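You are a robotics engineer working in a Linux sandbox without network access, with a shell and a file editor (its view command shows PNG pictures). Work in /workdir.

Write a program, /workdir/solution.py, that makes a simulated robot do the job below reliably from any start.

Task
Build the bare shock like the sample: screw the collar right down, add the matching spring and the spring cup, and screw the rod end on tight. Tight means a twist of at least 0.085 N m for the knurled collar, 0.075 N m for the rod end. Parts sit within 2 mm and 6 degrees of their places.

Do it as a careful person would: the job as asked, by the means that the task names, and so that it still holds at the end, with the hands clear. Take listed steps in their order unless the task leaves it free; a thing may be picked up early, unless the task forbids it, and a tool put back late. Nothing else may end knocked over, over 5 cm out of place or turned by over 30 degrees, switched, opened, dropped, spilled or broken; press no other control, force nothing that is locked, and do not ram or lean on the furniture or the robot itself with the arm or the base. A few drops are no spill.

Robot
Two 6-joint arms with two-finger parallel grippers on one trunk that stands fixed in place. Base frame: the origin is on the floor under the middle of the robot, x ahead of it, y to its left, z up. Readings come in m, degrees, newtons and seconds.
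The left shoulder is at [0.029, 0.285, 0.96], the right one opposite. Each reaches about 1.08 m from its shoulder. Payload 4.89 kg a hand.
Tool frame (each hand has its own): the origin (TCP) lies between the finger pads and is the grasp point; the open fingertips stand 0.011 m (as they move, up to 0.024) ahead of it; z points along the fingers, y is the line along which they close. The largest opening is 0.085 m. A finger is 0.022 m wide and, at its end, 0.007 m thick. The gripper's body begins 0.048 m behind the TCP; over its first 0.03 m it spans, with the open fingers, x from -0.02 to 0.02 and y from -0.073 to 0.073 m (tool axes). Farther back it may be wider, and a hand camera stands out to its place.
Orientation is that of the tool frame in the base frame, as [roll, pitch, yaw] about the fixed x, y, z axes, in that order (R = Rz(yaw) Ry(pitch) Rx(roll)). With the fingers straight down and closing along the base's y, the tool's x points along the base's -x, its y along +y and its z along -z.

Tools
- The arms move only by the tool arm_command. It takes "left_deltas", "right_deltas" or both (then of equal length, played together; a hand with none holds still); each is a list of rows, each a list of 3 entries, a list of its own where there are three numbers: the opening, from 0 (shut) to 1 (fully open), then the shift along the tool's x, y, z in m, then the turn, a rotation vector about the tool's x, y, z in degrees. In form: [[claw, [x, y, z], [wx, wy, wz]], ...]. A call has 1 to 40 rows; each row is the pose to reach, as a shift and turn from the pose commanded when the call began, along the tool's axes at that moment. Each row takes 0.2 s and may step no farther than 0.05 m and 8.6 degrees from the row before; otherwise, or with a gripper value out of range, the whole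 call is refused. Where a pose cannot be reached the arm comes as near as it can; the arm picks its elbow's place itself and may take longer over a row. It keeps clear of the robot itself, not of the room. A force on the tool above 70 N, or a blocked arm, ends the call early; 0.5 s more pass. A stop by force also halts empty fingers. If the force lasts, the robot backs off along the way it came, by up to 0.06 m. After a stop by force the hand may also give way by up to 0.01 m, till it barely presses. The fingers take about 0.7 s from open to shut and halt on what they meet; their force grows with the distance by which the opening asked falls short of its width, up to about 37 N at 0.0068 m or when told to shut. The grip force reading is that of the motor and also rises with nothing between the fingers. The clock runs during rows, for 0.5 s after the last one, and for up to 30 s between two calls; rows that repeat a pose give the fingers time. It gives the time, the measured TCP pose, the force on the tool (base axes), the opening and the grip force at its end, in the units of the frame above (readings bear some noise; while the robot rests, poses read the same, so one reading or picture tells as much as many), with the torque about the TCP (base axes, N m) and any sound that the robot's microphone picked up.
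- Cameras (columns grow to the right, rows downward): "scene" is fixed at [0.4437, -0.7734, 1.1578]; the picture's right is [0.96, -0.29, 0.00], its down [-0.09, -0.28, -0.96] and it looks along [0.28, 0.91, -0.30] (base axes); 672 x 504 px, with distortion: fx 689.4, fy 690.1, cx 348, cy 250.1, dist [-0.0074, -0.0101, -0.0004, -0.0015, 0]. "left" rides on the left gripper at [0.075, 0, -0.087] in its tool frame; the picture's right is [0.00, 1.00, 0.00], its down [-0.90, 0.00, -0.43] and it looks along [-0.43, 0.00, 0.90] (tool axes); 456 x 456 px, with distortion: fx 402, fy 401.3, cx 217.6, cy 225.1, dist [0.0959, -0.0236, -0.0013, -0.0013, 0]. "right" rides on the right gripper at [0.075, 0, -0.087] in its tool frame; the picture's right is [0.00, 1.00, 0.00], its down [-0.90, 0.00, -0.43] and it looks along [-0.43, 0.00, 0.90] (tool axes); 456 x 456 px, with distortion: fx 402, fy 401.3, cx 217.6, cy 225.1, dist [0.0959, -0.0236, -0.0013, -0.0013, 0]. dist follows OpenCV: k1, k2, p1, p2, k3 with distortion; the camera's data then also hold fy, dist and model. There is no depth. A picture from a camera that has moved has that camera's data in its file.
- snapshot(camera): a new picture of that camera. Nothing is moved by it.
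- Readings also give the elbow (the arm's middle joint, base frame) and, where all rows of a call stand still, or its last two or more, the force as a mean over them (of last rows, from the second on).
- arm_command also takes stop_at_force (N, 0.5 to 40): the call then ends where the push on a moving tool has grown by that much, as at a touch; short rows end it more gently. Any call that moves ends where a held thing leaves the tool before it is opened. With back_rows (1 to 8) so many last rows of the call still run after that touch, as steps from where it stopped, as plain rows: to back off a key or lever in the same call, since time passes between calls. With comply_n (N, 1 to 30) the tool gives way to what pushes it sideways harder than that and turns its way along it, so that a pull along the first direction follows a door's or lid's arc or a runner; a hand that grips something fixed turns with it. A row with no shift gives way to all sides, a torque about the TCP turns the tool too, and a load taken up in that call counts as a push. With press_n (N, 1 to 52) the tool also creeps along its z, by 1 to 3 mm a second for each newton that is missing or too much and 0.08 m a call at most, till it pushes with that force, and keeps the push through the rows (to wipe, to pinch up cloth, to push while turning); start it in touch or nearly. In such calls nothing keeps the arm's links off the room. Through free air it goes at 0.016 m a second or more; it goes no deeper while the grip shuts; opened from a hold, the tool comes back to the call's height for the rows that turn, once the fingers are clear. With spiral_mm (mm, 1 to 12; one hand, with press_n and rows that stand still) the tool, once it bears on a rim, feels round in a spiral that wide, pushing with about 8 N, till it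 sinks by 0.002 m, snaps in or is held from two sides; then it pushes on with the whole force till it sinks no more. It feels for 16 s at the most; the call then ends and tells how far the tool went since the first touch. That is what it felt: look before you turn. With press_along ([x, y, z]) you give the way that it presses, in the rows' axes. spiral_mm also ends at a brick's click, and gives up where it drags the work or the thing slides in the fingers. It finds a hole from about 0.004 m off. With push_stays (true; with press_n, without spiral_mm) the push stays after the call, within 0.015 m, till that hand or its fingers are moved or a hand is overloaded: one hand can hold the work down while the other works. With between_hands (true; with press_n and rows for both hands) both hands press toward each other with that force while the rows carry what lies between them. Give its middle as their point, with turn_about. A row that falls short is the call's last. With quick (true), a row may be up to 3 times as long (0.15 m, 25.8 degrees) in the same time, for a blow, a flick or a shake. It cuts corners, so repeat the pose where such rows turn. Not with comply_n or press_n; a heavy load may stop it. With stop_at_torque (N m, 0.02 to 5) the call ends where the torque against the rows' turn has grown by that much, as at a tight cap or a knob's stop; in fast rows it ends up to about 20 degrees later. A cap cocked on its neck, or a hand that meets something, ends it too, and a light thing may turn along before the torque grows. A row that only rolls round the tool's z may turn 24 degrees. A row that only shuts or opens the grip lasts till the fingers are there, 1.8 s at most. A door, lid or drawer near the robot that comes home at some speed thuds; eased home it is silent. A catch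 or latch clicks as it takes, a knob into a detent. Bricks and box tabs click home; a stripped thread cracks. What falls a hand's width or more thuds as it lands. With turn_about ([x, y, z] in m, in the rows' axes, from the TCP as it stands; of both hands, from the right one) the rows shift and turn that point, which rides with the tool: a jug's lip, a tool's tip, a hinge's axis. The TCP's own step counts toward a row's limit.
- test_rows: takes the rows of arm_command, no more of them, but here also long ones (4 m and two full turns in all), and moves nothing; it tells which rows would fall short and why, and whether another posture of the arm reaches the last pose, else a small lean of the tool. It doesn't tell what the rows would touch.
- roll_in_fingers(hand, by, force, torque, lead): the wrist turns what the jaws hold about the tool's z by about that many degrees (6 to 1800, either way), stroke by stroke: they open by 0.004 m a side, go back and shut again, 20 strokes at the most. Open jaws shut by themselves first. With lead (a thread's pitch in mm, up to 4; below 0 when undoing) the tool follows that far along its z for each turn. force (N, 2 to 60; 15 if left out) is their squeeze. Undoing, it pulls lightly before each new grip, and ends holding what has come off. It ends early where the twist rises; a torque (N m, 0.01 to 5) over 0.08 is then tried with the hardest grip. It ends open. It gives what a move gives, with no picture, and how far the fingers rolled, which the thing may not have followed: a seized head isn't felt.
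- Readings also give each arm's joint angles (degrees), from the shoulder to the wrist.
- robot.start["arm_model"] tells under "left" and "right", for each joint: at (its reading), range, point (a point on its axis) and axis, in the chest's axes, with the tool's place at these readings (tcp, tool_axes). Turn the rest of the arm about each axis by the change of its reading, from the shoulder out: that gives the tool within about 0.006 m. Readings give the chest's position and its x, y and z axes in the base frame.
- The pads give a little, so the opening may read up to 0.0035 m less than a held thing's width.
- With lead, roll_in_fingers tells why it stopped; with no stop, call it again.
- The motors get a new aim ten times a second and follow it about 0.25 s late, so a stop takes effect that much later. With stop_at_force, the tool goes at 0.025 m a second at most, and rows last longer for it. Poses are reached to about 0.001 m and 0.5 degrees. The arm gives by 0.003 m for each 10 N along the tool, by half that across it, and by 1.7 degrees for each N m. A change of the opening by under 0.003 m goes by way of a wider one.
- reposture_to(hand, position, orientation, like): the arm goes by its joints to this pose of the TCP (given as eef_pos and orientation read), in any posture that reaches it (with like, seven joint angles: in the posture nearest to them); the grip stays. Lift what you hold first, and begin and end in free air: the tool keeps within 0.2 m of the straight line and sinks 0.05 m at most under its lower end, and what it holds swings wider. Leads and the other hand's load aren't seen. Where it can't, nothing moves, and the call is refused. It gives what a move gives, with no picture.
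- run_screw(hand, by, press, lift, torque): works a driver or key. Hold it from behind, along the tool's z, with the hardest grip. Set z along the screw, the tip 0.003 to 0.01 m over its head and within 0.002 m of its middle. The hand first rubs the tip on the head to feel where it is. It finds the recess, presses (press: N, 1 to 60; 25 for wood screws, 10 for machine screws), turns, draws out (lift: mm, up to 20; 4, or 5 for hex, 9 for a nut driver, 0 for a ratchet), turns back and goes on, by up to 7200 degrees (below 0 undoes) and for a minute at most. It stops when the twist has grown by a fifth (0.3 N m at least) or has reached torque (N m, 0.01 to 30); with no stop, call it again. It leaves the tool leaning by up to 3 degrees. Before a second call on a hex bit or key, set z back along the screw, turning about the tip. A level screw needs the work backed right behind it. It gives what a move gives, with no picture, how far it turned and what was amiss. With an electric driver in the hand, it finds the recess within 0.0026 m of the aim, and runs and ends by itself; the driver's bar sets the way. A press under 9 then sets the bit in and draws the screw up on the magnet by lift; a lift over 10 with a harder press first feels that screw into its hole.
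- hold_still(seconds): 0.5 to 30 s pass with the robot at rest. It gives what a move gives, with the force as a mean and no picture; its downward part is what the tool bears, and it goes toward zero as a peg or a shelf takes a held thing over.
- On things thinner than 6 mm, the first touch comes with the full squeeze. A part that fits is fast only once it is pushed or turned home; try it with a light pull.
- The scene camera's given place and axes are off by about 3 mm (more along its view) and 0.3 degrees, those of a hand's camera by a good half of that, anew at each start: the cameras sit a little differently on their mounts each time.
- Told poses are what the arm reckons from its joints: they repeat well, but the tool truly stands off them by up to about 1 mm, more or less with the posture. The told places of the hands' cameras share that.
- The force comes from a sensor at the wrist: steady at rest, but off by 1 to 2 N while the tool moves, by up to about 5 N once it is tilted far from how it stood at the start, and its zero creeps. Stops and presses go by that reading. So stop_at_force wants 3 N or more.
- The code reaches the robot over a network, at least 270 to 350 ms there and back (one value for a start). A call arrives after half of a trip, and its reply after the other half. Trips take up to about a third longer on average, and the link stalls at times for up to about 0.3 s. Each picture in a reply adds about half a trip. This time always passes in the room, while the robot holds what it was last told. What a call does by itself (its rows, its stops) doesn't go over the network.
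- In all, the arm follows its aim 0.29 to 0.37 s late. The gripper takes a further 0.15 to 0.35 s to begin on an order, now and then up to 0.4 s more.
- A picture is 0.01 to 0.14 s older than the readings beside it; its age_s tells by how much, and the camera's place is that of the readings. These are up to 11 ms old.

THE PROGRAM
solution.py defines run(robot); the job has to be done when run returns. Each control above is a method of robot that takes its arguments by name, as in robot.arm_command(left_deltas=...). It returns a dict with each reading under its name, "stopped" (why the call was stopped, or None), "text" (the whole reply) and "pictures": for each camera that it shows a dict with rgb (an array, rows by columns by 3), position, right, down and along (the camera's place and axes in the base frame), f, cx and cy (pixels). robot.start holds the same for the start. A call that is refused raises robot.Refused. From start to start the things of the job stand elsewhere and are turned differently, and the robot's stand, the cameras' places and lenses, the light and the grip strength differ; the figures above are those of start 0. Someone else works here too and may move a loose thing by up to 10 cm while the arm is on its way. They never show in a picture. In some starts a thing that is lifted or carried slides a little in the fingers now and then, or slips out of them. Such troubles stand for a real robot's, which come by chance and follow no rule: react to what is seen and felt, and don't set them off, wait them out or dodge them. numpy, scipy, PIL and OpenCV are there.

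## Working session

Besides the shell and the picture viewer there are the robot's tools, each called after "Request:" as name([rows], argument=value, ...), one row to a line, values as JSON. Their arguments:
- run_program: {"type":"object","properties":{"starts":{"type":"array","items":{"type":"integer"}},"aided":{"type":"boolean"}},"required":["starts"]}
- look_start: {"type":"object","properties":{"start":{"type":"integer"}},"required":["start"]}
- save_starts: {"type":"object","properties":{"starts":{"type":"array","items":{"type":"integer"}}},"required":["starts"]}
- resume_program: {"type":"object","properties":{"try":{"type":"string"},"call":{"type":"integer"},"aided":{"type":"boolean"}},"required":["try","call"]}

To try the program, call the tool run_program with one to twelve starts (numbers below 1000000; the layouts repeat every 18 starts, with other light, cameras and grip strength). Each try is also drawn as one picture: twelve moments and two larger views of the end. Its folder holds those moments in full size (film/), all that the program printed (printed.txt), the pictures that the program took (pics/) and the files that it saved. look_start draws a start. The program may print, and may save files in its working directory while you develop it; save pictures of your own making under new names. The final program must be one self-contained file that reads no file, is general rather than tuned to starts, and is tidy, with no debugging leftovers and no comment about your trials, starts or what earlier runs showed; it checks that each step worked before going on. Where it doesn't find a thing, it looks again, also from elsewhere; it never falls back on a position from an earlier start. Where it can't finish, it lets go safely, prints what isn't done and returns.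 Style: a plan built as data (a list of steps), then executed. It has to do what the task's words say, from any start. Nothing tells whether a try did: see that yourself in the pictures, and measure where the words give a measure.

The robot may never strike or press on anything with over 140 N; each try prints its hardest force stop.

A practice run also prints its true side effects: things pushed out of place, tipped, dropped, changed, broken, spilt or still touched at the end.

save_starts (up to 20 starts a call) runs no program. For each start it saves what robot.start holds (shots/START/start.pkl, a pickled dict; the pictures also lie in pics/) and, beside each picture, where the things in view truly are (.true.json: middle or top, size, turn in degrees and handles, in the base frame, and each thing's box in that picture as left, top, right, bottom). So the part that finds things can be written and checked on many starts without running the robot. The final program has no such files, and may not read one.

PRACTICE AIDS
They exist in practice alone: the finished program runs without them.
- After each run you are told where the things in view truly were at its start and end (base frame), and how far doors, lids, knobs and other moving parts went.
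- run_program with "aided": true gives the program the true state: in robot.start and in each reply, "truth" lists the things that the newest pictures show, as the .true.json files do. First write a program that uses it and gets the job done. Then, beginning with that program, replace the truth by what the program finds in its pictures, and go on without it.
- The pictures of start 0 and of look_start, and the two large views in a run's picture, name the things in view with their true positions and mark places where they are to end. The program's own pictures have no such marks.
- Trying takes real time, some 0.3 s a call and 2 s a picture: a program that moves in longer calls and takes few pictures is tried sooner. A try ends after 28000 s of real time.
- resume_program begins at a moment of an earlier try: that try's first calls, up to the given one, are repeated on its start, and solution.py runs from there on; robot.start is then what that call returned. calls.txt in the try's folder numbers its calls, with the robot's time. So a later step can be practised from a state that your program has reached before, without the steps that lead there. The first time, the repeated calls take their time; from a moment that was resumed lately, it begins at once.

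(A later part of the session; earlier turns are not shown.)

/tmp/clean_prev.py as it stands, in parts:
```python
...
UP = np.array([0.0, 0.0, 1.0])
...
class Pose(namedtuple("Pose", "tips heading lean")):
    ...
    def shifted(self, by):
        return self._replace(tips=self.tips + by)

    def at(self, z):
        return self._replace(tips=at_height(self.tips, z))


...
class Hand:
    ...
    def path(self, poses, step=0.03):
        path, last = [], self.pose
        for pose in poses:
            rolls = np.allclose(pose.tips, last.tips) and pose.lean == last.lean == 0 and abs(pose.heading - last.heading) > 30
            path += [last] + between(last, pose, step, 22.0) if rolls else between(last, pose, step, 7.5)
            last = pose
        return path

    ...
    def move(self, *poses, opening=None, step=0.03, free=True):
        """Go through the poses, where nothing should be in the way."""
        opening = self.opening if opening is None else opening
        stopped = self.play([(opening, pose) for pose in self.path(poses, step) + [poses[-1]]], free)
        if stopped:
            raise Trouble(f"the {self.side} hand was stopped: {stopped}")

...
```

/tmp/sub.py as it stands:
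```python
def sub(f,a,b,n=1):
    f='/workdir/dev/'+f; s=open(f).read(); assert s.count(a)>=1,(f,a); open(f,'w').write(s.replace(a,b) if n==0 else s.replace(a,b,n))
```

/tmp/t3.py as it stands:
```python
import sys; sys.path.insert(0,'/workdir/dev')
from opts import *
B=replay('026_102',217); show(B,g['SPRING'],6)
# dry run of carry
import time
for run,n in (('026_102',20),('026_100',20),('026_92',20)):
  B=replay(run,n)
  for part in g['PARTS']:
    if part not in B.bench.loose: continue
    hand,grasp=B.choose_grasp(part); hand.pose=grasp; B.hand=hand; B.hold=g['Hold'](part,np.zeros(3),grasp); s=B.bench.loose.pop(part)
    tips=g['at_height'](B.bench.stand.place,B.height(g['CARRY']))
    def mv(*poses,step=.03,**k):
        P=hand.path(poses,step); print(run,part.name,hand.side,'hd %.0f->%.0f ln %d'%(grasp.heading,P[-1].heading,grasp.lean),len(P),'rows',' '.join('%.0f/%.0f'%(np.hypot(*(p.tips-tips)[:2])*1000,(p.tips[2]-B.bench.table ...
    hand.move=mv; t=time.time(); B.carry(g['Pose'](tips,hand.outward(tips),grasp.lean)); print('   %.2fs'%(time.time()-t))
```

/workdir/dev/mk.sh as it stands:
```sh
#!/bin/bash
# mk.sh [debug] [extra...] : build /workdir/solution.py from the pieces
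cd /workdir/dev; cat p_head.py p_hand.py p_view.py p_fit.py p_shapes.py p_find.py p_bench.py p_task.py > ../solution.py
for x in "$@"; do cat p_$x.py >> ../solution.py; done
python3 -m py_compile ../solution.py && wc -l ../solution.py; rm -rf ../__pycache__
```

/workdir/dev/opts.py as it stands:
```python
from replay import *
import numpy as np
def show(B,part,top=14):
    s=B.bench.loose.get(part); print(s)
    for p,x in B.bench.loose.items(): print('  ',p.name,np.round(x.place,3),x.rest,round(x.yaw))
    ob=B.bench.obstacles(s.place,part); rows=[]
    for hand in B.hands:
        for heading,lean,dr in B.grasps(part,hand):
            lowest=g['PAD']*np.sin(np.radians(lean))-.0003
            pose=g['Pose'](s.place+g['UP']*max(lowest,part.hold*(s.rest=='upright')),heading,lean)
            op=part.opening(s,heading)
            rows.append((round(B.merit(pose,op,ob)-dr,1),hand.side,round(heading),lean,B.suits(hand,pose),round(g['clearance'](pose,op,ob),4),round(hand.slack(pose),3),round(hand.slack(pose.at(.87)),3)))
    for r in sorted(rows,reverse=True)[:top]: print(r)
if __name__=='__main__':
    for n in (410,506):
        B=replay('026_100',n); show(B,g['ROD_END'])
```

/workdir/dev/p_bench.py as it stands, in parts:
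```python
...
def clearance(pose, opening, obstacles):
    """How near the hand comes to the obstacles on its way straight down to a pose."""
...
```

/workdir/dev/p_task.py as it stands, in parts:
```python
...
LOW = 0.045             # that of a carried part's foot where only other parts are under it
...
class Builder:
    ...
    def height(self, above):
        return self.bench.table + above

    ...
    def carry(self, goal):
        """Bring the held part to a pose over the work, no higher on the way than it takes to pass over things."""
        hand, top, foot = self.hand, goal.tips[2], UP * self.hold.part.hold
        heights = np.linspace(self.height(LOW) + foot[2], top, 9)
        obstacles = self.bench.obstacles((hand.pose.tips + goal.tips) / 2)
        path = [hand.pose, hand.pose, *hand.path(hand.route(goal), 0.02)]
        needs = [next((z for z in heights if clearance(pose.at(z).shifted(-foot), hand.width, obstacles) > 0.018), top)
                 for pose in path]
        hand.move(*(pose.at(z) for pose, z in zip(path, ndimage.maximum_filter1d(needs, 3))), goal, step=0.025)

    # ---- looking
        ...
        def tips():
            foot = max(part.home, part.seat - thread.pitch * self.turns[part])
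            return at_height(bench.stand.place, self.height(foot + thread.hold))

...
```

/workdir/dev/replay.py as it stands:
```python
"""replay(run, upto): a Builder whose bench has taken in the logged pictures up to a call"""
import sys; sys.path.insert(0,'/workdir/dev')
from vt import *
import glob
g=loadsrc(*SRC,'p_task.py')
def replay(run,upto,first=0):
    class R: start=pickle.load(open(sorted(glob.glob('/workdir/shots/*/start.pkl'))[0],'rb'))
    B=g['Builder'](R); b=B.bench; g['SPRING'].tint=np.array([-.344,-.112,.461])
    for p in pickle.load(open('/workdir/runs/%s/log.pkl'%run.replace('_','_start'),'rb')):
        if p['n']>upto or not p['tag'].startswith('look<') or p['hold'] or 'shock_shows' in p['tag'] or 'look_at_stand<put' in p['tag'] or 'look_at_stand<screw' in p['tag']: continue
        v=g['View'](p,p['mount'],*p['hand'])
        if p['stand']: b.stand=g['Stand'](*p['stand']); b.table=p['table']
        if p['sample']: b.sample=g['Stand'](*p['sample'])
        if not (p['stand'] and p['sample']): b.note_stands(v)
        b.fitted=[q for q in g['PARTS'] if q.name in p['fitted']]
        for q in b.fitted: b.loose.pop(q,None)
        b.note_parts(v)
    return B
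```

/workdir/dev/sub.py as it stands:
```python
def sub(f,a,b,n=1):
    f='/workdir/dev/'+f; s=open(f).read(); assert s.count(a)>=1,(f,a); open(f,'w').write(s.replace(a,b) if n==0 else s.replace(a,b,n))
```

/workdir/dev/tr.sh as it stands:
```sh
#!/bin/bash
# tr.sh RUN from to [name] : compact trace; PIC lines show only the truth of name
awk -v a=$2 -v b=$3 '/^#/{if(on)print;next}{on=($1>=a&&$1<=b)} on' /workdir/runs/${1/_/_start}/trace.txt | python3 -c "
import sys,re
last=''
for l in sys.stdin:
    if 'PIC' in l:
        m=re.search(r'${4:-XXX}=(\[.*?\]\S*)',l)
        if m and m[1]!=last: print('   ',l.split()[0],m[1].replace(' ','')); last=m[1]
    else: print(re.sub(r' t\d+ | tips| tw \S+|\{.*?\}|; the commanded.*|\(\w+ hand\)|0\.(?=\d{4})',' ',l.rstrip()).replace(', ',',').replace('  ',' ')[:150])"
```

```bash
cd /workdir/dev; python3 - <<'E'
from sub import sub
sub('p_task.py',"""        needs = [next((z for z in heights if clearance(pose.at(z).shifted(-foot), hand.width, obstacles) > 0.018), top)
                 for pose in path]
        hand.move(*(pose.at(z) for pose, z in zip(path, ndimage.maximum_filter1d(needs, 3))), goal, step=0.025)
""","""        needs = [next((z for z in heights if clearance(pose.at(z - part.hold), part.width, obstacles) > 0.018), top)
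                 for pose in path[1:]]
        hand.move(*(pose.at(z) for pose, z in zip(path, np.maximum.accumulate(needs))), goal, step=0.025)
""")
sub('p_task.py',"""        hand, top, foot = self.hand, goal.tips[2], UP * self.hold.part.hold
        heights = np.linspace(self.height(LOW) + foot[2], top, 9)
""","""        hand, part, top = self.hand, self.hold.part, goal.tips[2]
        heights = np.linspace(self.height(LOW + part.hold), top, 9)
""")
E
python3 /tmp/t3.py | grep rows
```

```text
026_102 collar right hd 22->24 ln 12 14 rows 104/25 104/47 104/47 92/47 81/47 69/47 65/64 61/82 58/99 46/109 35/109 23/109 12/120 0/130
026_102 spring right hd 22->24 ln 12 14 rows 147/37 147/59 147/59 132/59 117/59 103/59 88/59 73/59 66/81 59/103 44/121 29/121 15/130 0/130
026_102 spring cup right hd 28->24 ln 12 12 rows 78/27 78/49 78/49 68/69 63/84 58/100 49/110 39/120 29/120 19/120 10/120 0/130
026_102 rod end right hd 9->24 ln 12 15 rows 130/27 130/49 130/49 117/49 104/49 91/49 78/49 65/49 61/66 56/83 52/100 39/110 26/120 13/120 0/130
026_100 collar left hd -3->-26 ln 2 12 rows 105/25 105/47 105/47 93/47 81/68 70/89 58/109 47/109 35/120 23/120 12/120 0/130
026_100 spring left hd -42->-26 ln 2 12 rows 90/36 90/59 90/59 79/59 68/59 56/77 51/99 45/121 34/130 23/130 11/130 0/130
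026_100 spring cup left hd -24->-26 ln 2 17 rows 183/26 183/49 183/49 168/59 152/59 137/59 122/59 107/59 91/59 76/59 61/59 56/76 51/93 46/110 30/120 15/120 0/130
026_100 rod end left hd -108->-26 ln 2 15 rows 150/27 150/49 150/49 136/49 122/49 109/49 95/59 82/59 68/69 61/84 54/100 41/120 27/120 14/120 0/130
026_92 collar left hd -44->-23 ln 12 12 rows 118/24 118/47 118/47 105/47 92/57 78/78 65/99 52/120 39/120 26/120 13/120 0/130
026_92 spring left hd -9->-23 ln 0 11 rows 74/37 74/59 74/59 64/59 53/77 48/99 43/121 32/130 21/130 11/130 0/130
026_92 spring cup left hd -30->-23 ln 0 12 rows 126/27 126/49 126/49 112/49 98/59 84/69 70/90 56/110 42/120 28/120 14/120 0/130
026_92 rod end left hd -72->-23 ln 0 12 rows 107/27 107/49 107/49 95/59 83/59 71/69 59/90 47/110 36/120 24/120 12/120 0/130
```

```bash
cd /workdir/dev; ./mk.sh debug
```

```text
1317 ../solution.py
```

Request:
run_program(starts=[92,100,102,85,108,109,110,111,112,113], aided=true)

```text
start 92: the program ran to its end; ended at 2837 s after 1135 calls; force stops 0; side effects: none; picture: runs/027_start92/film.png
truly, at the start (base frame, m): blue coil spring middle [0.804, 0.091, 0.756], turned 35.0 degrees; spring cup middle [0.769, 0.003, 0.745], turned -84.0 degrees; knurled collar middle [0.894, -0.047, 0.744], turned 153.0 degrees; rod end middle [0.807, -0.011, 0.752], turned 110.0 degrees; yellow coil spring middle [0.787, 0.158, 0.756], turned -20.0 degrees; left tow shackle middle [0.822, -0.26, 0.827], turned to 0.0 degrees (shut 0.0, open 100.0); left front truck wheel middle [0.754, -0.356, 0.793], turned to 0.0 degrees (shut 0.0, open 360.0); sample shock middle [0.876, 0.205, 0.794], turned -90.0 degrees; left steering knuckle middle [0.78, -0.353, 0.795], turned to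 0.0 degrees (shut -14.0, open 14.0); tie rod middle [0.838, -0.323, 0.806], slid to 0.0 (shut -0.008, open 0.008); right tow shackle middle [0.878, -0.26, 0.827], turned to 0.0 degrees (shut 0.0, open 100.0); shock stand middle [0.876, 0.07, 0.785], turned -90.0 degrees; sandpaper sheet middle [0.833, -0.196, 0.741], its own corners [[0.856, -0.144, 0.74], [0.777, -0.186, 0.74], [0.81, -0.248, 0.74], [0.889, -0.206, 0.74]], 100% lying open
truly, at the end (base frame, m): blue coil spring middle [0.892, -0.041, 0.8], turned 26.0 degrees; spring cup middle [0.892, -0.041, 0.818], turned -55.0 degrees; knurled collar middle [0.891, -0.041, 0.78], turned 155.0 degrees; rod end middle [0.891, -0.041, 0.835], turned 56.0 degrees; left rear truck wheel middle [0.754, -0.681, 0.793], turned to 0.0 degrees (shut 0.0, open 360.0); left front truck wheel middle [0.754, -0.356, 0.793], turned to 0.0 degrees (shut 0.0, open 360.0); truck body shell middle [0.85, -0.533, 0.892], turned -90.0 degrees; long nose pliers middle [0.776, -0.617, 0.744], turned -90.0 degrees; left steering knuckle middle [0.78, -0.353, 0.795], turned to 0.0 degrees (shut -14.0, open 14.0); small screw middle [0.797, -0.518, 0.742], turned -70.0 degrees
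truly, parts that move: left tow shackle turns from 0 (shut) to 100 (open) degrees: 0 at the start, 0 to 0 on the way, 0 at the end; left front truck wheel turns from 0 (shut) to 360 (open) degrees: 0 at the start, 0 to 0 on the way, 0 at the end; left steering knuckle turns from -14 (shut) to 14 (open) degrees: 0 at the start, 0 to 0 on the way, 0 at the end; tie rod slides from -8 (shut) to 8 (open) mm: 0 at the start, 0 to 0 on the way, 0 at the end; right tow shackle turns from 0 (shut) to 100 (open) degrees: 0 at the start, 0 to 0 on the way, 0 at the end; left rear truck wheel turns from 0 (shut) to 360 (open) degrees: 0 at the start, 0 to 0 on the way, 0 at the end; steering wheel turns from -35 (shut) to 35 (open) degrees: -0 at the start, -0 to -0 on the way, -0 at the end; temperature dial turns from 0 (shut) to 240 (open) degrees: 0 at the start, 0 to 0 on the way, 0 at the end
[30] put the collar on: the collar does not go on
[102] put the collar on: not everything that is needed can be seen
[237] The collar is down and tight: 0.183 N m after 4.0 turns.
[267] put the spring cup on: the stand is not where it was
[395] screw the rod end tight: the stand cannot be measured
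[469] screw the rod end tight: the stand cannot be measured
[561] screw the rod end tight: the stand cannot be measured
[653] screw the rod end tight: the stand cannot be measured
[745] screw the rod end tight: the stand cannot be measured
[837] screw the rod end tight: the stand cannot be measured
[911] screw the rod end tight: the stand cannot be measured
[1134] The rod end is down and tight: 0.124 N m after 6.4 turns.
[1135] The shock is built.

start 100: the program ran to its end; ended at 851 s after 405 calls; force stops 0; side effects: none; picture: runs/027_start100/film.png
truly, at the start (base frame, m): blue coil spring middle [0.789, 0.046, 0.756], turned 73.0 degrees; spring cup middle [0.729, 0.128, 0.745], turned -161.0 degrees; knurled collar middle [0.81, -0.061, 0.744], turned -164.0 degrees; rod end middle [0.76, -0.075, 0.752], turned 71.0 degrees; yellow coil spring middle [0.787, 0.108, 0.756], turned -20.0 degrees; sample shock middle [0.876, 0.155, 0.794], turned -90.0 degrees; left tow shackle middle [0.822, -0.31, 0.827], turned to 0.0 degrees (shut 0.0, open 100.0); left front truck wheel middle [0.754, -0.406, 0.793], turned to 0.0 degrees (shut 0.0, open 360.0); right tow shackle middle [0.878, -0.31, 0.827], turned to 0.0 degrees (shut 0.0, open 100.0); tie rod middle [0.838, -0.374, 0.806], slid to 0.0 (shut -0.008, open 0.008); sandpaper sheet middle [0.833, -0.246, 0.741], its own corners [[0.856, -0.194, 0.74], [0.777, -0.237, 0.74], [0.81, -0.298, 0.74], [0.889, -0.256, 0.74]], 100% lying open; shock stand middle [0.876, 0.02, 0.785], turned -90.0 degrees
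truly, at the end (base frame, m): blue coil spring middle [0.875, 0.02, 0.8], turned 71.0 degrees; spring cup middle [0.875, 0.019, 0.818], turned 179.0 degrees; knurled collar middle [0.875, 0.02, 0.78], turned -160.0 degrees; rod end middle [0.875, 0.02, 0.835], turned 60.0 degrees; left front truck wheel middle [0.754, -0.406, 0.793], turned to 0.0 degrees (shut 0.0, open 360.0); truck body shell middle [0.85, -0.583, 0.892], turned -90.0 degrees; left rear truck wheel middle [0.754, -0.731, 0.793], turned to 0.0 degrees (shut 0.0, open 360.0)
truly, parts that move: left tow shackle turns from 0 (shut) to 100 (open) degrees: 0 at the start, 0 to 0 on the way, 0 at the end; left front truck wheel turns from 0 (shut) to 360 (open) degrees: 0 at the start, 0 to 0 on the way, 0 at the end; right tow shackle turns from 0 (shut) to 100 (open) degrees: 0 at the start, 0 to 0 on the way, 0 at the end; tie rod slides from -8 (shut) to 8 (open) mm: 0 at the start, 0 to 0 on the way, 0 at the end; left rear truck wheel turns from 0 (shut) to 360 (open) degrees: 0 at the start, 0 to 0 on the way, 0 at the end; steering wheel turns from -35 (shut) to 35 (open) degrees: -0 at the start, -0 to -0 on the way, -0 at the end; throttle lever slides from -22 (shut) to 22 (open) mm: -0 at the start, -0 to -0 on the way, -0 at the end; transmitter power switch turns from -12 (shut) to 12 (open) degrees: -12 at the start, -12 to -12 on the way, -12 at the end
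[20] put the collar on: the collar is not between the fingers
[118] The collar is down and tight: 0.159 N m after 4.0 turns.
[166] put the rod end on: the left hand was stopped: stopped in row 14 (left hand): the held thing left the tool; the commanded pose is now the measured one
[404] The rod end is down and tight: 0.169 N m after 6.4 turns.
[405] The shock is built.

start 102: the program ran to its end; ended at 858 s after 424 calls; force stops 0; side effects: none; picture: runs/027_start102/film.png
truly, at the start (base frame, m): blue coil spring middle [0.81, -0.119, 0.756], turned 12.0 degrees; spring cup middle [0.857, 0.008, 0.745], turned -79.0 degrees; knurled collar middle [0.857, -0.107, 0.744], turned 124.0 degrees; rod end middle [0.798, -0.044, 0.752], turned 71.0 degrees; yellow coil spring middle [0.837, 0.058, 0.756], turned -20.0 degrees; left tow shackle middle [0.872, -0.36, 0.827], turned to 0.0 degrees (shut 0.0, open 100.0)
truly, at the end (base frame, m): blue coil spring middle [0.928, -0.03, 0.8], turned -78.0 degrees; spring cup middle [0.928, -0.03, 0.818], turned -94.0 degrees; knurled collar middle [0.928, -0.03, 0.78], turned 118.0 degrees; rod end middle [0.928, -0.03, 0.835], turned -133.0 degrees; left front truck wheel middle [0.804, -0.456, 0.793], turned to 0.0 degrees (shut 0.0, open 360.0)
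truly, parts that move: left tow shackle turns from 0 (shut) to 100 (open) degrees: 0 at the start, 0 to 0 on the way, 0 at the end; left front truck wheel turns from 0 (shut) to 360 (open) degrees: 0 at the start, 0 to 0 on the way, 0 at the end; throttle lever slides from -22 (shut) to 22 (open) mm: -0 at the start, -0 to -0 on the way, -0 at the end; transmitter power switch turns from -12 (shut) to 12 (open) degrees: -12 at the start, -12 to -12 on the way, -12 at the end; steering wheel turns from -35 (shut) to 35 (open) degrees: -0 at the start, -0 to -0 on the way, -0 at the end; temperature dial turns from 0 (shut) to 240 (open) degrees: 0 at the start, 0 to 0 on the way, 0 at the end; right tow shackle turns from 0 (shut) to 100 (open) degrees: 0 at the start, 0 to 0 on the way, 0 at the end; soldering station switch turns from -12 (shut) to 12 (open) degrees: -12 at the start, -12 to -12 on the way, -12 at the end
[161] The collar is down and tight: 0.244 N m after 4.0 turns.
[423] The rod end is down and tight: 0.148 N m after 6.4 turns.
[424] The shock is built.

start 85: the program ran to its end; ended at 516 s after 239 calls; force stops 0; side effects: none; picture: runs/027_start85/film.png
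truly, at the start (base frame, m): blue coil spring middle [0.758, 0.003, 0.756], turned 123.0 degrees; spring cup middle [0.75, -0.066, 0.745], turned -138.0 degrees; knurled collar middle [0.859, -0.137, 0.744], turned -174.0 degrees; rod end middle [0.809, -0.109, 0.752], turned 71.0 degrees; yellow coil spring middle [0.787, 0.058, 0.756], turned -20.0 degrees; left front truck wheel middle [0.754, -0.456, 0.793], turned to 0.0 degrees (shut 0.0, open 360.0); left tow shackle middle [0.822, -0.36, 0.827], turned to 0.0 degrees (shut 0.0, open 100.0); left steering knuckle middle [0.78, -0.453, 0.795], turned to 0.0 degrees (shut -14.0, open 14.0); sample shock middle [0.876, 0.105, 0.794], turned -90.0 degrees; right tow shackle middle [0.878, -0.36, 0.827], turned to 0.0 degrees (shut 0.0, open 100.0)
truly, at the end (base frame, m): blue coil spring middle [0.877, -0.029, 0.8], turned 114.0 degrees; spring cup middle [0.877, -0.029, 0.818], turned -145.0 degrees; knurled collar middle [0.877, -0.029, 0.78], turned -118.0 degrees; rod end middle [0.877, -0.029, 0.835], turned -106.0 degrees; left front truck wheel middle [0.754, -0.456, 0.793], turned to 0.0 degrees (shut 0.0, open 360.0); left steering knuckle middle [0.78, -0.453, 0.795], turned to 0.0 degrees (shut -14.0, open 14.0); truck body shell middle [0.85, -0.633, 0.892], turned -90.0 degrees
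truly, parts that move: left front truck wheel turns from 0 (shut) to 360 (open) degrees: 0 at the start, 0 to 0 on the way, 0 at the end; left tow shackle turns from 0 (shut) to 100 (open) degrees: 0 at the start, 0 to 0 on the way, 0 at the end; left steering knuckle turns from -14 (shut) to 14 (open) degrees: 0 at the start, 0 to 0 on the way, 0 at the end; right tow shackle turns from 0 (shut) to 100 (open) degrees: 0 at the start, 0 to 0 on the way, 0 at the end; throttle lever slides from -22 (shut) to 22 (open) mm: -0 at the start, -0 to -0 on the way, -0 at the end; transmitter power switch turns from -12 (shut) to 12 (open) degrees: -12 at the start, -12 to -12 on the way, -12 at the end; steering wheel turns from -35 (shut) to 35 (open) degrees: -0 at the start, -0 to -0 on the way, -0 at the end; soldering station switch turns from -12 (shut) to 12 (open) degrees: -12 at the start, -12 to -12 on the way, -12 at the end
[96] The collar is down and tight: 0.137 N m after 4.0 turns.
[238] The rod end is down and tight: 0.119 N m after 6.5 turns.
[239] The shock is built.

start 108: the program ran to its end; ended at 517 s after 254 calls; force stops 0; side effects: none; picture: runs/027_start108/film.png
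truly, at the start (base frame, m): blue coil spring middle [0.749, -0.038, 0.756], turned -113.0 degrees; spring cup middle [0.715, -0.083, 0.745], turned -104.0 degrees; knurled collar middle [0.851, -0.106, 0.744], turned -81.0 degrees; rod end middle [0.749, -0.149, 0.752], turned 161.0 degrees; left tow shackle middle [0.772, -0.36, 0.827], turned to 0.0 degrees (shut 0.0, open 100.0); left front truck wheel middle [0.704, -0.456, 0.793], turned to 0.0 degrees (shut 0.0, open 360.0); yellow coil spring middle [0.737, 0.058, 0.756], turned -20.0 degrees; right tow shackle middle [0.828, -0.36, 0.827], turned to 0.0 degrees (shut 0.0, open 100.0); sample shock middle [0.826, 0.105, 0.794], turned -90.0 degrees; sandpaper sheet middle [0.783, -0.296, 0.741], its own corners [[0.806, -0.244, 0.74], [0.727, -0.286, 0.74], [0.76, -0.348, 0.74], [0.839, -0.306, 0.74]], 100% lying open; temperature dial middle [0.862, -0.302, 0.816], turned to 0.0 degrees (shut 0.0, open 240.0); soldering station switch middle [0.844, -0.254, 0.762], turned to -12.0 degrees (shut -12.0, open 12.0); shock stand middle [0.826, -0.03, 0.785], turned -90.0 degrees; model truck middle [0.8, -0.609, 0.834], turned -90.0 degrees; truck body shell middle [0.8, -0.633, 0.892], turned -90.0 degrees; soldering station middle [0.967, -0.299, 0.794], turned -90.0 degrees
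truly, at the end (base frame, m): blue coil spring middle [0.827, -0.03, 0.8], turned -122.0 degrees; spring cup middle [0.827, -0.03, 0.818], turned -113.0 degrees; knurled collar middle [0.827, -0.03, 0.78], turned -155.0 degrees; rod end middle [0.827, -0.03, 0.835], turned 52.0 degrees; left front truck wheel middle [0.704, -0.456, 0.793], turned to 0.0 degrees (shut 0.0, open 360.0); truck body shell middle [0.8, -0.633, 0.892], turned -90.0 degrees; model truck middle [0.8, -0.609, 0.834], turned -90.0 degrees; small screw middle [0.747, -0.618, 0.742], turned -70.0 degrees; left rear truck wheel middle [0.704, -0.781, 0.793], turned to 0.0 degrees (shut 0.0, open 360.0); long nose pliers middle [0.726, -0.717, 0.744], turned -90.0 degrees
truly, parts that move: left tow shackle turns from 0 (shut) to 100 (open) degrees: 0 at the start, 0 to 0 on the way, 0 at the end; left front truck wheel turns from 0 (shut) to 360 (open) degrees: 0 at the start, 0 to 0 on the way, 0 at the end; right tow shackle turns from 0 (shut) to 100 (open) degrees: 0 at the start, 0 to 0 on the way, 0 at the end; temperature dial turns from 0 (shut) to 240 (open) degrees: 0 at the start, 0 to 0 on the way, 0 at the end; soldering station switch turns from -12 (shut) to 12 (open) degrees: -12 at the start, -12 to -12 on the way, -12 at the end; left rear truck wheel turns from 0 (shut) to 360 (open) degrees: 0 at the start, 0 to 0 on the way, 0 at the end; throttle lever slides from -22 (shut) to 22 (open) mm: -0 at the start, -0 to -0 on the way, -0 at the end; transmitter power switch turns from -12 (shut) to 12 (open) degrees: -12 at the start, -12 to -12 on the way, -12 at the end
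[97] The collar is down and tight: 0.222 N m after 4.0 turns.
[253] The rod end is down and tight: 0.155 N m after 6.4 turns.
[254] The shock is built.

start 109: the program ran to its end; ended at 502 s after 248 calls; force stops 0; side effects: none; picture: runs/027_start109/film.png
truly, at the start (base frame, m): blue coil spring middle [0.765, -0.052, 0.756], turned 178.0 degrees; spring cup middle [0.729, 0.045, 0.745], turned -133.0 degrees; knurled collar middle [0.795, -0.143, 0.744], turned -127.0 degrees; rod end middle [0.802, -0.012, 0.752], turned -166.0 degrees; left tow shackle middle [0.822, -0.36, 0.827], turned to 0.0 degrees (shut 0.0, open 100.0); left front truck wheel middle [0.754, -0.456, 0.793], turned to 0.0 degrees (shut 0.0, open 360.0); left steering knuckle middle [0.78, -0.453, 0.795], turned to 0.0 degrees (shut -14.0, open 14.0); right tow shackle middle [0.878, -0.36, 0.827], turned to 0.0 degrees (shut 0.0, open 100.0); temperature dial middle [0.912, -0.302, 0.816], turned to 0.0 degrees (shut 0.0, open 240.0); sandpaper sheet middle [0.833, -0.296, 0.741], its own corners [[0.856, -0.244, 0.74], [0.777, -0.287, 0.74], [0.81, -0.348, 0.74], [0.889, -0.306, 0.74]], 100% lying open; soldering station switch middle [0.894, -0.254, 0.762], turned to -12.0 degrees (shut -12.0, open 12.0); yellow coil spring middle [0.787, 0.058, 0.756], turned -20.0 degrees; model truck middle [0.85, -0.61, 0.834], turned -90.0 degrees; soldering station middle [1.017, -0.3, 0.794], turned -90.0 degrees; sample shock middle [0.876, 0.105, 0.794], turned -90.0 degrees; truck body shell middle [0.85, -0.633, 0.892], turned -90.0 degrees
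truly, at the end (base frame, m): blue coil spring middle [0.877, -0.03, 0.8], turned 171.0 degrees; spring cup middle [0.877, -0.03, 0.818], turned -153.0 degrees; knurled collar middle [0.876, -0.03, 0.78], turned -129.0 degrees; rod end middle [0.876, -0.03, 0.835], turned 37.0 degrees; left front truck wheel middle [0.754, -0.456, 0.793], turned to 0.0 degrees (shut 0.0, open 360.0); left steering knuckle middle [0.78, -0.453, 0.795], turned to 0.0 degrees (shut -14.0, open 14.0); truck body shell middle [0.85, -0.633, 0.892], turned -90.0 degrees
truly, parts that move: left tow shackle turns from 0 (shut) to 100 (open) degrees: 0 at the start, 0 to 0 on the way, 0 at the end; left front truck wheel turns from 0 (shut) to 360 (open) degrees: 0 at the start, 0 to 0 on the way, 0 at the end; left steering knuckle turns from -14 (shut) to 14 (open) degrees: 0 at the start, 0 to 0 on the way, 0 at the end; right tow shackle turns from 0 (shut) to 100 (open) degrees: 0 at the start, 0 to 0 on the way, 0 at the end; temperature dial turns from 0 (shut) to 240 (open) degrees: 0 at the start, 0 to 0 on the way, 0 at the end; soldering station switch turns from -12 (shut) to 12 (open) degrees: -12 at the start, -12 to -12 on the way, -12 at the end; throttle lever slides from -22 (shut) to 22 (open) mm: -0 at the start, -0 to -0 on the way, -0 at the end; transmitter power switch turns from -12 (shut) to 12 (open) degrees: -12 at the start, -12 to -12 on the way, -12 at the end
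[102] The collar is down and tight: 0.219 N m after 4.1 turns.
[247] The rod end is down and tight: 0.185 N m after 6.5 turns.
[248] The shock is built.

start 110: the program ran to its end; ended at 506 s after 251 calls; force stops 0; side effects: none; picture: runs/027_start110/film.png
truly, at the start (base frame, m): blue coil spring middle [0.804, 0.09, 0.756], turned 35.0 degrees; spring cup middle [0.769, 0.003, 0.745], turned -84.0 degrees; knurled collar middle [0.894, -0.047, 0.744], turned 153.0 degrees; rod end middle [0.807, -0.011, 0.752], turned 110.0 degrees; left tow shackle middle [0.822, -0.26, 0.827], turned to 0.0 degrees (shut 0.0, open 100.0); left front truck wheel middle [0.754, -0.356, 0.793], turned to 0.0 degrees (shut 0.0, open 360.0); left steering knuckle middle [0.78, -0.353, 0.795], turned to 0.0 degrees (shut -14.0, open 14.0); yellow coil spring middle [0.787, 0.158, 0.756], turned -20.0 degrees; tie rod middle [0.838, -0.324, 0.806], slid to 0.0 (shut -0.008, open 0.008); right tow shackle middle [0.878, -0.26, 0.827], turned to 0.0 degrees (shut 0.0, open 100.0); sample shock middle [0.876, 0.205, 0.794], turned -90.0 degrees; sandpaper sheet middle [0.833, -0.196, 0.741], its own corners [[0.856, -0.144, 0.74], [0.777, -0.187, 0.74], [0.81, -0.248, 0.74], [0.889, -0.206, 0.74]], 100% lying open; temperature dial middle [0.912, -0.202, 0.816], turned to 0.0 degrees (shut 0.0, open 240.0); soldering station switch middle [0.894, -0.154, 0.762], turned to -12.0 degrees (shut -12.0, open 12.0)
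truly, at the end (base frame, m): blue coil spring middle [0.876, 0.07, 0.8], turned 18.0 degrees; spring cup middle [0.876, 0.07, 0.818], turned -51.0 degrees; knurled collar middle [0.876, 0.07, 0.78], turned 175.0 degrees; rod end middle [0.876, 0.07, 0.835], turned 43.0 degrees; left rear truck wheel middle [0.754, -0.681, 0.793], turned to 0.0 degrees (shut 0.0, open 360.0); left front truck wheel middle [0.754, -0.356, 0.793], turned to 0.0 degrees (shut 0.0, open 360.0); truck body shell middle [0.85, -0.533, 0.892], turned -90.0 degrees; long nose pliers middle [0.776, -0.617, 0.744], turned -90.0 degrees; left steering knuckle middle [0.78, -0.353, 0.795], turned to 0.0 degrees (shut -14.0, open 14.0); small screw middle [0.797, -0.518, 0.742], turned -70.0 degrees
truly, parts that move: left tow shackle turns from 0 (shut) to 100 (open) degrees: 0 at the start, 0 to 0 on the way, 0 at the end; left front truck wheel turns from 0 (shut) to 360 (open) degrees: 0 at the start, 0 to 0 on the way, 0 at the end; left steering knuckle turns from -14 (shut) to 14 (open) degrees: 0 at the start, 0 to 0 on the way, 0 at the end; tie rod slides from -8 (shut) to 8 (open) mm: 0 at the start, 0 to 0 on the way, 0 at the end; right tow shackle turns from 0 (shut) to 100 (open) degrees: 0 at the start, 0 to 0 on the way, 0 at the end; temperature dial turns from 0 (shut) to 240 (open) degrees: 0 at the start, 0 to 0 on the way, 0 at the end; soldering station switch turns from -12 (shut) to 12 (open) degrees: -12 at the start, -12 to -12 on the way, -12 at the end; left rear truck wheel turns from 0 (shut) to 360 (open) degrees: 0 at the start, 0 to 0 on the way, 0 at the end
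[100] The collar is down and tight: 0.133 N m after 4.1 turns.
[250] The rod end is down and tight: 0.117 N m after 6.4 turns.
[251] The shock is built.

start 111: the program ran to its end; ended at 501 s after 242 calls; force stops 0; side effects: none; picture: runs/027_start111/film.png
truly, at the start (base frame, m): blue coil spring middle [0.727, 0.11, 0.756], turned -9.0 degrees; spring cup middle [0.695, -0.084, 0.745], turned 21.0 degrees; knurled collar middle [0.798, -0.146, 0.744], turned -117.0 degrees; rod end middle [0.702, -0.048, 0.752], turned 5.0 degrees; left tow shackle middle [0.772, -0.36, 0.827], turned to 0.0 degrees (shut 0.0, open 100.0); right tow shackle middle [0.828, -0.36, 0.827], turned to 0.0 degrees (shut 0.0, open 100.0); temperature dial middle [0.862, -0.302, 0.816], turned to 0.0 degrees (shut 0.0, open 240.0); tie rod middle [0.788, -0.424, 0.806], slid to 0.0 (shut -0.008, open 0.008); sandpaper sheet middle [0.783, -0.296, 0.741], its own corners [[0.806, -0.244, 0.74], [0.727, -0.287, 0.74], [0.76, -0.348, 0.74], [0.839, -0.306, 0.74]], 100% lying open; left front truck wheel middle [0.704, -0.456, 0.793], turned to 0.0 degrees (shut 0.0, open 360.0); left steering knuckle middle [0.73, -0.453, 0.795], turned to 0.0 degrees (shut -14.0, open 14.0); soldering station switch middle [0.844, -0.254, 0.762], turned to -12.0 degrees (shut -12.0, open 12.0); soldering station middle [0.967, -0.3, 0.794], turned -90.0 degrees; yellow coil spring middle [0.737, 0.058, 0.756], turned -20.0 degrees; right steering knuckle middle [0.87, -0.453, 0.795], turned to 0.0 degrees (shut -14.0, open 14.0); shock stand middle [0.826, -0.03, 0.785], turned -90.0 degrees
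truly, at the end (base frame, m): blue coil spring middle [0.826, -0.031, 0.8], turned 67.0 degrees; spring cup middle [0.825, -0.031, 0.818], turned -32.0 degrees; knurled collar middle [0.825, -0.031, 0.78], turned -66.0 degrees; rod end middle [0.825, -0.031, 0.835], turned -109.0 degrees; left front truck wheel middle [0.704, -0.456, 0.793], turned to 0.0 degrees (shut 0.0, open 360.0); left steering knuckle middle [0.73, -0.453, 0.795], turned to 0.0 degrees (shut -14.0, open 14.0); truck body shell middle [0.8, -0.633, 0.892], turned -90.0 degrees; model truck middle [0.8, -0.61, 0.834], turned -90.0 degrees; left tow shackle middle [0.772, -0.36, 0.827], turned to 0.0 degrees (shut 0.0, open 100.0); tie rod middle [0.788, -0.424, 0.806], slid to 0.0 (shut -0.008, open 0.008); small screw middle [0.747, -0.618, 0.742], turned -70.0 degrees; left rear truck wheel middle [0.704, -0.781, 0.793], turned to 0.0 degrees (shut 0.0, open 360.0); long nose pliers middle [0.725, -0.717, 0.744], turned -90.0 degrees
truly, parts that move: left tow shackle turns from 0 (shut) to 100 (open) degrees: 0 at the start, 0 to 0 on the way, 0 at the end; right tow shackle turns from 0 (shut) to 100 (open) degrees: 0 at the start, 0 to 0 on the way, 0 at the end; temperature dial turns from 0 (shut) to 240 (open) degrees: 0 at the start, 0 to 0 on the way, 0 at the end; tie rod slides from -8 (shut) to 8 (open) mm: 0 at the start, 0 to 0 on the way, 0 at the end; left front truck wheel turns from 0 (shut) to 360 (open) degrees: 0 at the start, 0 to 0 on the way, 0 at the end; left steering knuckle turns from -14 (shut) to 14 (open) degrees: 0 at the start, 0 to 0 on the way, 0 at the end; soldering station switch turns from -12 (shut) to 12 (open) degrees: -12 at the start, -12 to -12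 on the way, -12 at the end; right steering knuckle turns from -14 (shut) to 14 (open) degrees: 0 at the start, 0 to 0 on the way, 0 at the end
[99] The collar is down and tight: 0.143 N m after 4.0 turns.
[241] The rod end is down and tight: 0.131 N m after 6.4 turns.
[242] The shock is built.

start 112: the program ran to its end; ended at 499 s after 245 calls; force stops 0; side effects: none; picture: runs/027_start112/film.png
truly, at the start (base frame, m): blue coil spring middle [0.783, 0.086, 0.756], turned -70.0 degrees; spring cup middle [0.765, 0.01, 0.745], turned -160.0 degrees; knurled collar middle [0.91, -0.046, 0.744], turned -60.0 degrees; rod end middle [0.81, -0.033, 0.752], turned 144.0 degrees; yellow coil spring middle [0.787, 0.158, 0.756], turned -20.0 degrees; sample shock middle [0.876, 0.205, 0.794], turned -90.0 degrees; left tow shackle middle [0.822, -0.26, 0.827], turned to 0.0 degrees (shut 0.0, open 100.0); left front truck wheel middle [0.754, -0.356, 0.793], turned to 0.0 degrees (shut 0.0, open 360.0); left steering knuckle middle [0.78, -0.353, 0.795], turned to 0.0 degrees (shut -14.0, open 14.0); tie rod middle [0.838, -0.323, 0.806], slid to 0.0 (shut -0.008, open 0.008); right tow shackle middle [0.878, -0.26, 0.827], turned to 0.0 degrees (shut 0.0, open 100.0); shock stand middle [0.876, 0.07, 0.785], turned -90.0 degrees
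truly, at the end (base frame, m): blue coil spring middle [0.876, 0.07, 0.8], turned -20.0 degrees; spring cup middle [0.876, 0.07, 0.818], turned -155.0 degrees; knurled collar middle [0.876, 0.07, 0.78], turned -112.0 degrees; rod end middle [0.876, 0.07, 0.835], turned 10.0 degrees; left rear truck wheel middle [0.754, -0.681, 0.793], turned to 0.0 degrees (shut 0.0, open 360.0); left front truck wheel middle [0.754, -0.356, 0.793], turned to 0.0 degrees (shut 0.0, open 360.0); truck body shell middle [0.85, -0.533, 0.892], turned -90.0 degrees; long nose pliers middle [0.776, -0.617, 0.744], turned -90.0 degrees; left steering knuckle middle [0.78, -0.353, 0.795], turned to 0.0 degrees (shut -14.0, open 14.0)
truly, parts that move: left tow shackle turns from 0 (shut) to 100 (open) degrees: 0 at the start, 0 to 0 on the way, 0 at the end; left front truck wheel turns from 0 (shut) to 360 (open) degrees: 0 at the start, 0 to 0 on the way, 0 at the end; left steering knuckle turns from -14 (shut) to 14 (open) degrees: 0 at the start, 0 to 0 on the way, 0 at the end; tie rod slides from -8 (shut) to 8 (open) mm: 0 at the start, 0 to 0 on the way, 0 at the end; right tow shackle turns from 0 (shut) to 100 (open) degrees: 0 at the start, 0 to 0 on the way, 0 at the end; left rear truck wheel turns from 0 (shut) to 360 (open) degrees: 0 at the start, 0 to 0 on the way, 0 at the end; transmitter power switch turns from -12 (shut) to 12 (open) degrees: -12 at the start, -12 to -12 on the way, -12 at the end; throttle lever slides from -22 (shut) to 22 (open) mm: -0 at the start, -0 to -0 on the way, -0 at the end
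[99] The collar is down and tight: 0.197 N m after 4.0 turns.
[244] The rod end is down and tight: 0.151 N m after 6.4 turns.
[245] The shock is built.

start 113: the program ran to its end; ended at 739 s after 351 calls; force stops 0; side effects: none; picture: runs/027_start113/film.png
truly, at the start (base frame, m): blue coil spring middle [0.741, -0.037, 0.756], turned 150.0 degrees; spring cup middle [0.796, 0.049, 0.745], turned 41.0 degrees; knurled collar middle [0.821, -0.099, 0.744], turned -103.0 degrees; rod end middle [0.89, -0.095, 0.752], turned 134.0 degrees; left front truck wheel middle [0.754, -0.406, 0.793], turned to 0.0 degrees (shut 0.0, open 360.0); left tow shackle middle [0.822, -0.31, 0.827], turned to 0.0 degrees (shut 0.0, open 100.0); tie rod middle [0.838, -0.373, 0.806], slid to 0.0 (shut -0.008, open 0.008); right tow shackle middle [0.878, -0.31, 0.827], turned to 0.0 degrees (shut 0.0, open 100.0); truck body shell middle [0.85, -0.583, 0.892], turned -90.0 degrees; model truck middle [0.85, -0.559, 0.834], turned -90.0 degrees; battery pack middle [0.828, -0.59, 0.834], turned -90.0 degrees; temperature dial middle [0.912, -0.252, 0.816], turned to 0.0 degrees (shut 0.0, open 240.0); sandpaper sheet middle [0.833, -0.246, 0.741], its own corners [[0.856, -0.194, 0.74], [0.777, -0.236, 0.74], [0.81, -0.298, 0.74], [0.889, -0.256, 0.74]], 100% lying open; yellow coil spring middle [0.787, 0.108, 0.756], turned -20.0 degrees; soldering station switch middle [0.894, -0.204, 0.762], turned to -12.0 degrees (shut -12.0, open 12.0)
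truly, at the end (base frame, m): blue coil spring middle [0.878, 0.02, 0.8], turned 152.0 degrees; spring cup middle [0.878, 0.019, 0.818], turned 48.0 degrees; knurled collar middle [0.877, 0.02, 0.78], turned -100.0 degrees; rod end middle [0.877, 0.02, 0.835], turned 67.0 degrees; left front truck wheel middle [0.754, -0.406, 0.793], turned to 0.0 degrees (shut 0.0, open 360.0); truck body shell middle [0.85, -0.583, 0.892], turned -90.0 degrees; left rear truck wheel middle [0.754, -0.731, 0.793], turned to 0.0 degrees (shut 0.0, open 360.0); small screw middle [0.797, -0.568, 0.742], turned -70.0 degrees
truly, parts that move: left front truck wheel turns from 0 (shut) to 360 (open) degrees: 0 at the start, 0 to 0 on the way, 0 at the end; left tow shackle turns from 0 (shut) to 100 (open) degrees: 0 at the start, 0 to 0 on the way, 0 at the end; tie rod slides from -8 (shut) to 8 (open) mm: 0 at the start, 0 to 0 on the way, 0 at the end; right tow shackle turns from 0 (shut) to 100 (open) degrees: 0 at the start, 0 to 0 on the way, 0 at the end; temperature dial turns from 0 (shut) to 240 (open) degrees: 0 at the start, 0 to 0 on the way, 0 at the end; soldering station switch turns from -12 (shut) to 12 (open) degrees: -12 at the start, -12 to -12 on the way, -12 at the end; left rear truck wheel turns from 0 (shut) to 360 (open) degrees: 0 at the start, 0 to 0 on the way, 0 at the end; transmitter power switch turns from -12 (shut) to 12 (open) degrees: -12 at the start, -12 to -12 on the way, -12 at the end
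[99] The collar is down and tight: 0.143 N m after 4.0 turns.
[350] The rod end is down and tight: 0.156 N m after 6.4 turns.
[351] The shock is built.
```

```bash
cd /workdir/dev; ./tr.sh 027_92 1 112 "shock st" | cut -c1-135
```

```text
1 l move<calibrate_cameras  4493 5246 1.0002 hd -0.0 ln 0.1 w 0852 F [-0.1,-0.7,0.7] 
3 r move<calibrate_cameras  4496 - 5253 9997 hd 0.0 ln -0.0 w 0852 F [0.6,-0.4,-0.5] 
5 l move<travel<search  6502 1203 9593 hd -26.8 ln 9.8 w 0852 F [0.4,0.0,0.5] 
6 l move<travel<search  7699 1198 9594 hd 0.0 ln -0.1 w 0852 F [0.2,-0.5,0.1] 
    7 [0.876,0.07,0.785]/-90.0/0
8 l move<park<travel  4509 5253 9998 hd -0.2 ln 0.1 w 0852 F [0.2,-0.3,-0.3] 
9 r move<travel<search  6497 - 0694 9595 hd 30.6 ln 9.9 w 0852 F [0.9,-0.1,-0.3] 
10 r move<travel<search  7701 - 0702 9596 hd 0.1 ln -0.0 w 0852 F [0.4,0.3,-0.5] 
12 r move<travel<look_at_stand  8766 0702 8692 hd 30.8 ln 12.0 w 0604 F [0.1,0.2,-0.5] 
14 r move<travel<look_at_part  8947 - 0474 8704 hd -50.7 ln 12.0 w 0364 F [1.5,-0.6,-0.2] 
15 r feel<descend<look_at_part  8940 - 0474 7947 hd -50.7 ln 12.0 w 0364 F [1.5,-1.2,-0.1]  
17 r move<take<put_on  8940 - 0474 7948 hd -50.7 ln 12.0 w 0364 F [1.8,-1.1,-0.5] 
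18 r feel<descend<take  8940 - 0466 7426 hd -50.7 ln 12.0 w 0364 F [1.4,-0.9,-0.2]  
19 r grip<take<put_on  8941 - 0466 7425 hd -50.7 ln 12.0 w 0248 F [1.5,-0.9,-0.5] 
21 r move<carry<look_at_stand  8756 0706 8701 hd 31.0 ln 12.3 w 0248 F [0.8,0.0,-0.5] 
24 r move<put_on  8760 0701 8181 hd 30.9 ln 12.3 w 0248 F [0.5,-0.6,-0.6] 
26 r feel<push_home<put_on  8754 0695 7905 hd 31.0 ln 11.8 w 0149 F [-3.7,-3.2,5.6]  stopped in row 19 : the force on the tool changed 
    27 [0.876,0.069,0.785]/-90.0/0
28 r put_on  8727 0682 7904 hd 28.5 ln 12.0 w 0149 F [4.4,-5.7,4.0]  
29 r feel<push_home<put_on  8727 0682 7904 hd 28.5 ln 12.0 w 0149 F [0.8,-0.4,0.1]  stopped in row 4 : the force on the tool changed by
    30 [0.873,0.068,0.785]/-93.0/0
## put the collar on: the collar does not go on
31 r move<rise<travel  8730 0682 8696 hd 28.5 ln 11.9 w 0149 F [1.5,0.0,-8.8] 
    32 [0.873,0.068,0.864]/-93.0/0
33 r move<travel<set_down  8944 - 0468 8697 hd -50.9 ln 11.7 w 0149 F [0.9,-1.2,-8.5] 
    34 [0.895,-0.047,0.864]/-172.0/0
35 r feel<set_down<let_go  8941 - 0474 7903 hd -50.9 ln 12.1 w 0149 F [0.9,0.1,-7.2]  stopped in row 19 : the force on the tool changed
    36 [0.894,-0.047,0.785]/-172.0/0
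37 r move<rise<travel  8938 - 0470 8702 hd -50.9 ln 12.1 w 0149 F [1.6,0.0,-9.0] 
    38 [0.894,-0.047,0.865]/-172.0/0
39 r move<travel<shock_shows  8414 0500 8706 hd 31.0 ln 26.4 w 0600 F [0.7,-0.1,-1.2] 
    40 [0.891,-0.043,0.785]/-169.0/0
42 r move<travel<shock_shows  8589 0341 8706 hd 66.0 ln 25.9 w 0600 F [-0.3,0.5,-0.3] 
45 r move<travel<shock_shows  8361 0733 8705 hd -4.0 ln 26.4 w 0600 F [2.1,-1.5,-0.5] 
48 r move<park<travel  4502 - 5253 1.0008 hd 0.1 ln 0.0 w 0600 F [0.4,0.0,-0.3] 
50 l move<travel<search  6497 1197 9596 hd -27.0 ln 9.9 w 0852 F [0.2,0.0,0.8] 
52 l move<travel<search  7691 1204 9603 hd -0.2 ln -0.1 w 0852 F [-0.3,0.1,0.5] 
55 l move<park<travel  4496 5245 9997 hd 0.1 ln 0.4 w 0852 F [0.0,-0.1,0.0] 
57 r move<travel<search  6500 - 0699 9599 hd 30.4 ln 9.8 w 0848 F [1.2,-0.3,0.3] 
59 r move<travel<search  7703 - 0700 9597 hd -0.0 ln -0.2 w 0848 F [0.8,0.2,-0.2] 
62 r move<park<travel  4507 - 5259 9995 hd 0.1 ln 0.1 w 0848 F [0.4,0.1,0.1] 
64 l move<travel<search  5800 2692 9592 hd -16.1 ln 9.7 w 0852 F [0.0,-0.3,0.4] 
66 l move<travel<search  6996 2702 9601 hd 0.1 ln 0.2 w 0852 F [-0.3,-0.2,0.2] 
69 l move<park<travel  4503 5247 9995 hd -0.1 ln -0.0 w 0852 F [0.2,-0.4,0.0] 
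71 r move<travel<search  5803 - 1998 9608 hd 22.9 ln 9.8 w 0848 F [0.9,0.3,-0.8] 
73 r move<travel<search  7002 - 2000 9610 hd 0.0 ln 0.2 w 0848 F [0.8,-0.5,0.4] 
76 r move<travel<search  6596 0300 9604 hd -0.0 ln -0.0 w 0848 F [0.4,-1.1,0.3] 
79 r move<park<travel  4505 - 5250 1.0003 hd 0.2 ln 0.2 w 0848 F [0.7,-0.3,0.2] 
81 l move<travel<search  7003 1708 9600 hd -21.3 ln 10.0 w 0852 F [0.3,0.0,0.3] 
83 l move<travel<search  8206 1703 9593 hd -50.0 ln -0.2 w 0852 F [0.0,-0.4,0.4] 
86 l move<park<travel  4495 5246 9994 hd 0.1 ln -0.0 w 0852 F [0.7,-0.3,0.1] 
88 r move<travel<search  7005 - 1203 9587 hd 25.1 ln 9.5 w 0848 F [0.6,-0.3,-0.4] 
90 r move<travel<search  8202 - 1199 9606 hd 60.1 ln 0.1 w 0848 F [0.9,0.4,0.3] 
93 r move<park<travel  4498 - 5253 9972 hd 0.2 ln 0.3 w 0848 F [0.8,0.7,0.0] 
95 l move<travel<search  6197 0496 9613 hd -33.4 ln 10.0 w 0852 F [0.8,0.1,0.2] 
97 l move<travel<search  7408 0498 9597 hd -75.0 ln 0.1 w 0852 F [-0.1,-0.1,0.3] 
100 l move<travel<search  7400 - 0301 9602 hd 74.8 ln 0.1 w 0852 F [-0.1,0.2,0.3] 
## put the collar on: not everything that is needed can be seen
103 l move<travel<shock_shows  8555 - 0223 8705 hd -29.2 ln 26.2 w 0604 F [0.6,-0.3,1.3] 
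105 l move<travel<look_at_stand  8906 - 0428 8703 hd -29.1 ln 12.1 w 0352 F [0.2,-0.1,0.6] 
107 l move<travel<screw  8914 - 0427 8707 hd 0.3 ln 19.9 w 0352 F [1.0,-0.4,0.4] 
108 l feel<descend<screw  8914 - 0425 7820 hd 0.2 ln 19.9 w 0352 F [0.8,-0.6,1.1]  
109 l move<screw  8915 - 0425 7821 hd 0.2 ln 19.9 w 0352 F [1.1,-0.5,0.9] 
110 l grip<screw  8917 - 0426 7826 hd 0.2 ln 20.2 w 0248 F [1.0,-1.0,1.3] 
111 l move<screw  8918 - 0426 7825 hd 0.2 ln 20.4 w 0248 F [-1.4,-0.2,8.5] 
112 l move<turn_part<screw  8907 - 0437 7822 hd -88.9 ln 20.5 w 0248 F [-3.5,-0.1,9.0] 
```

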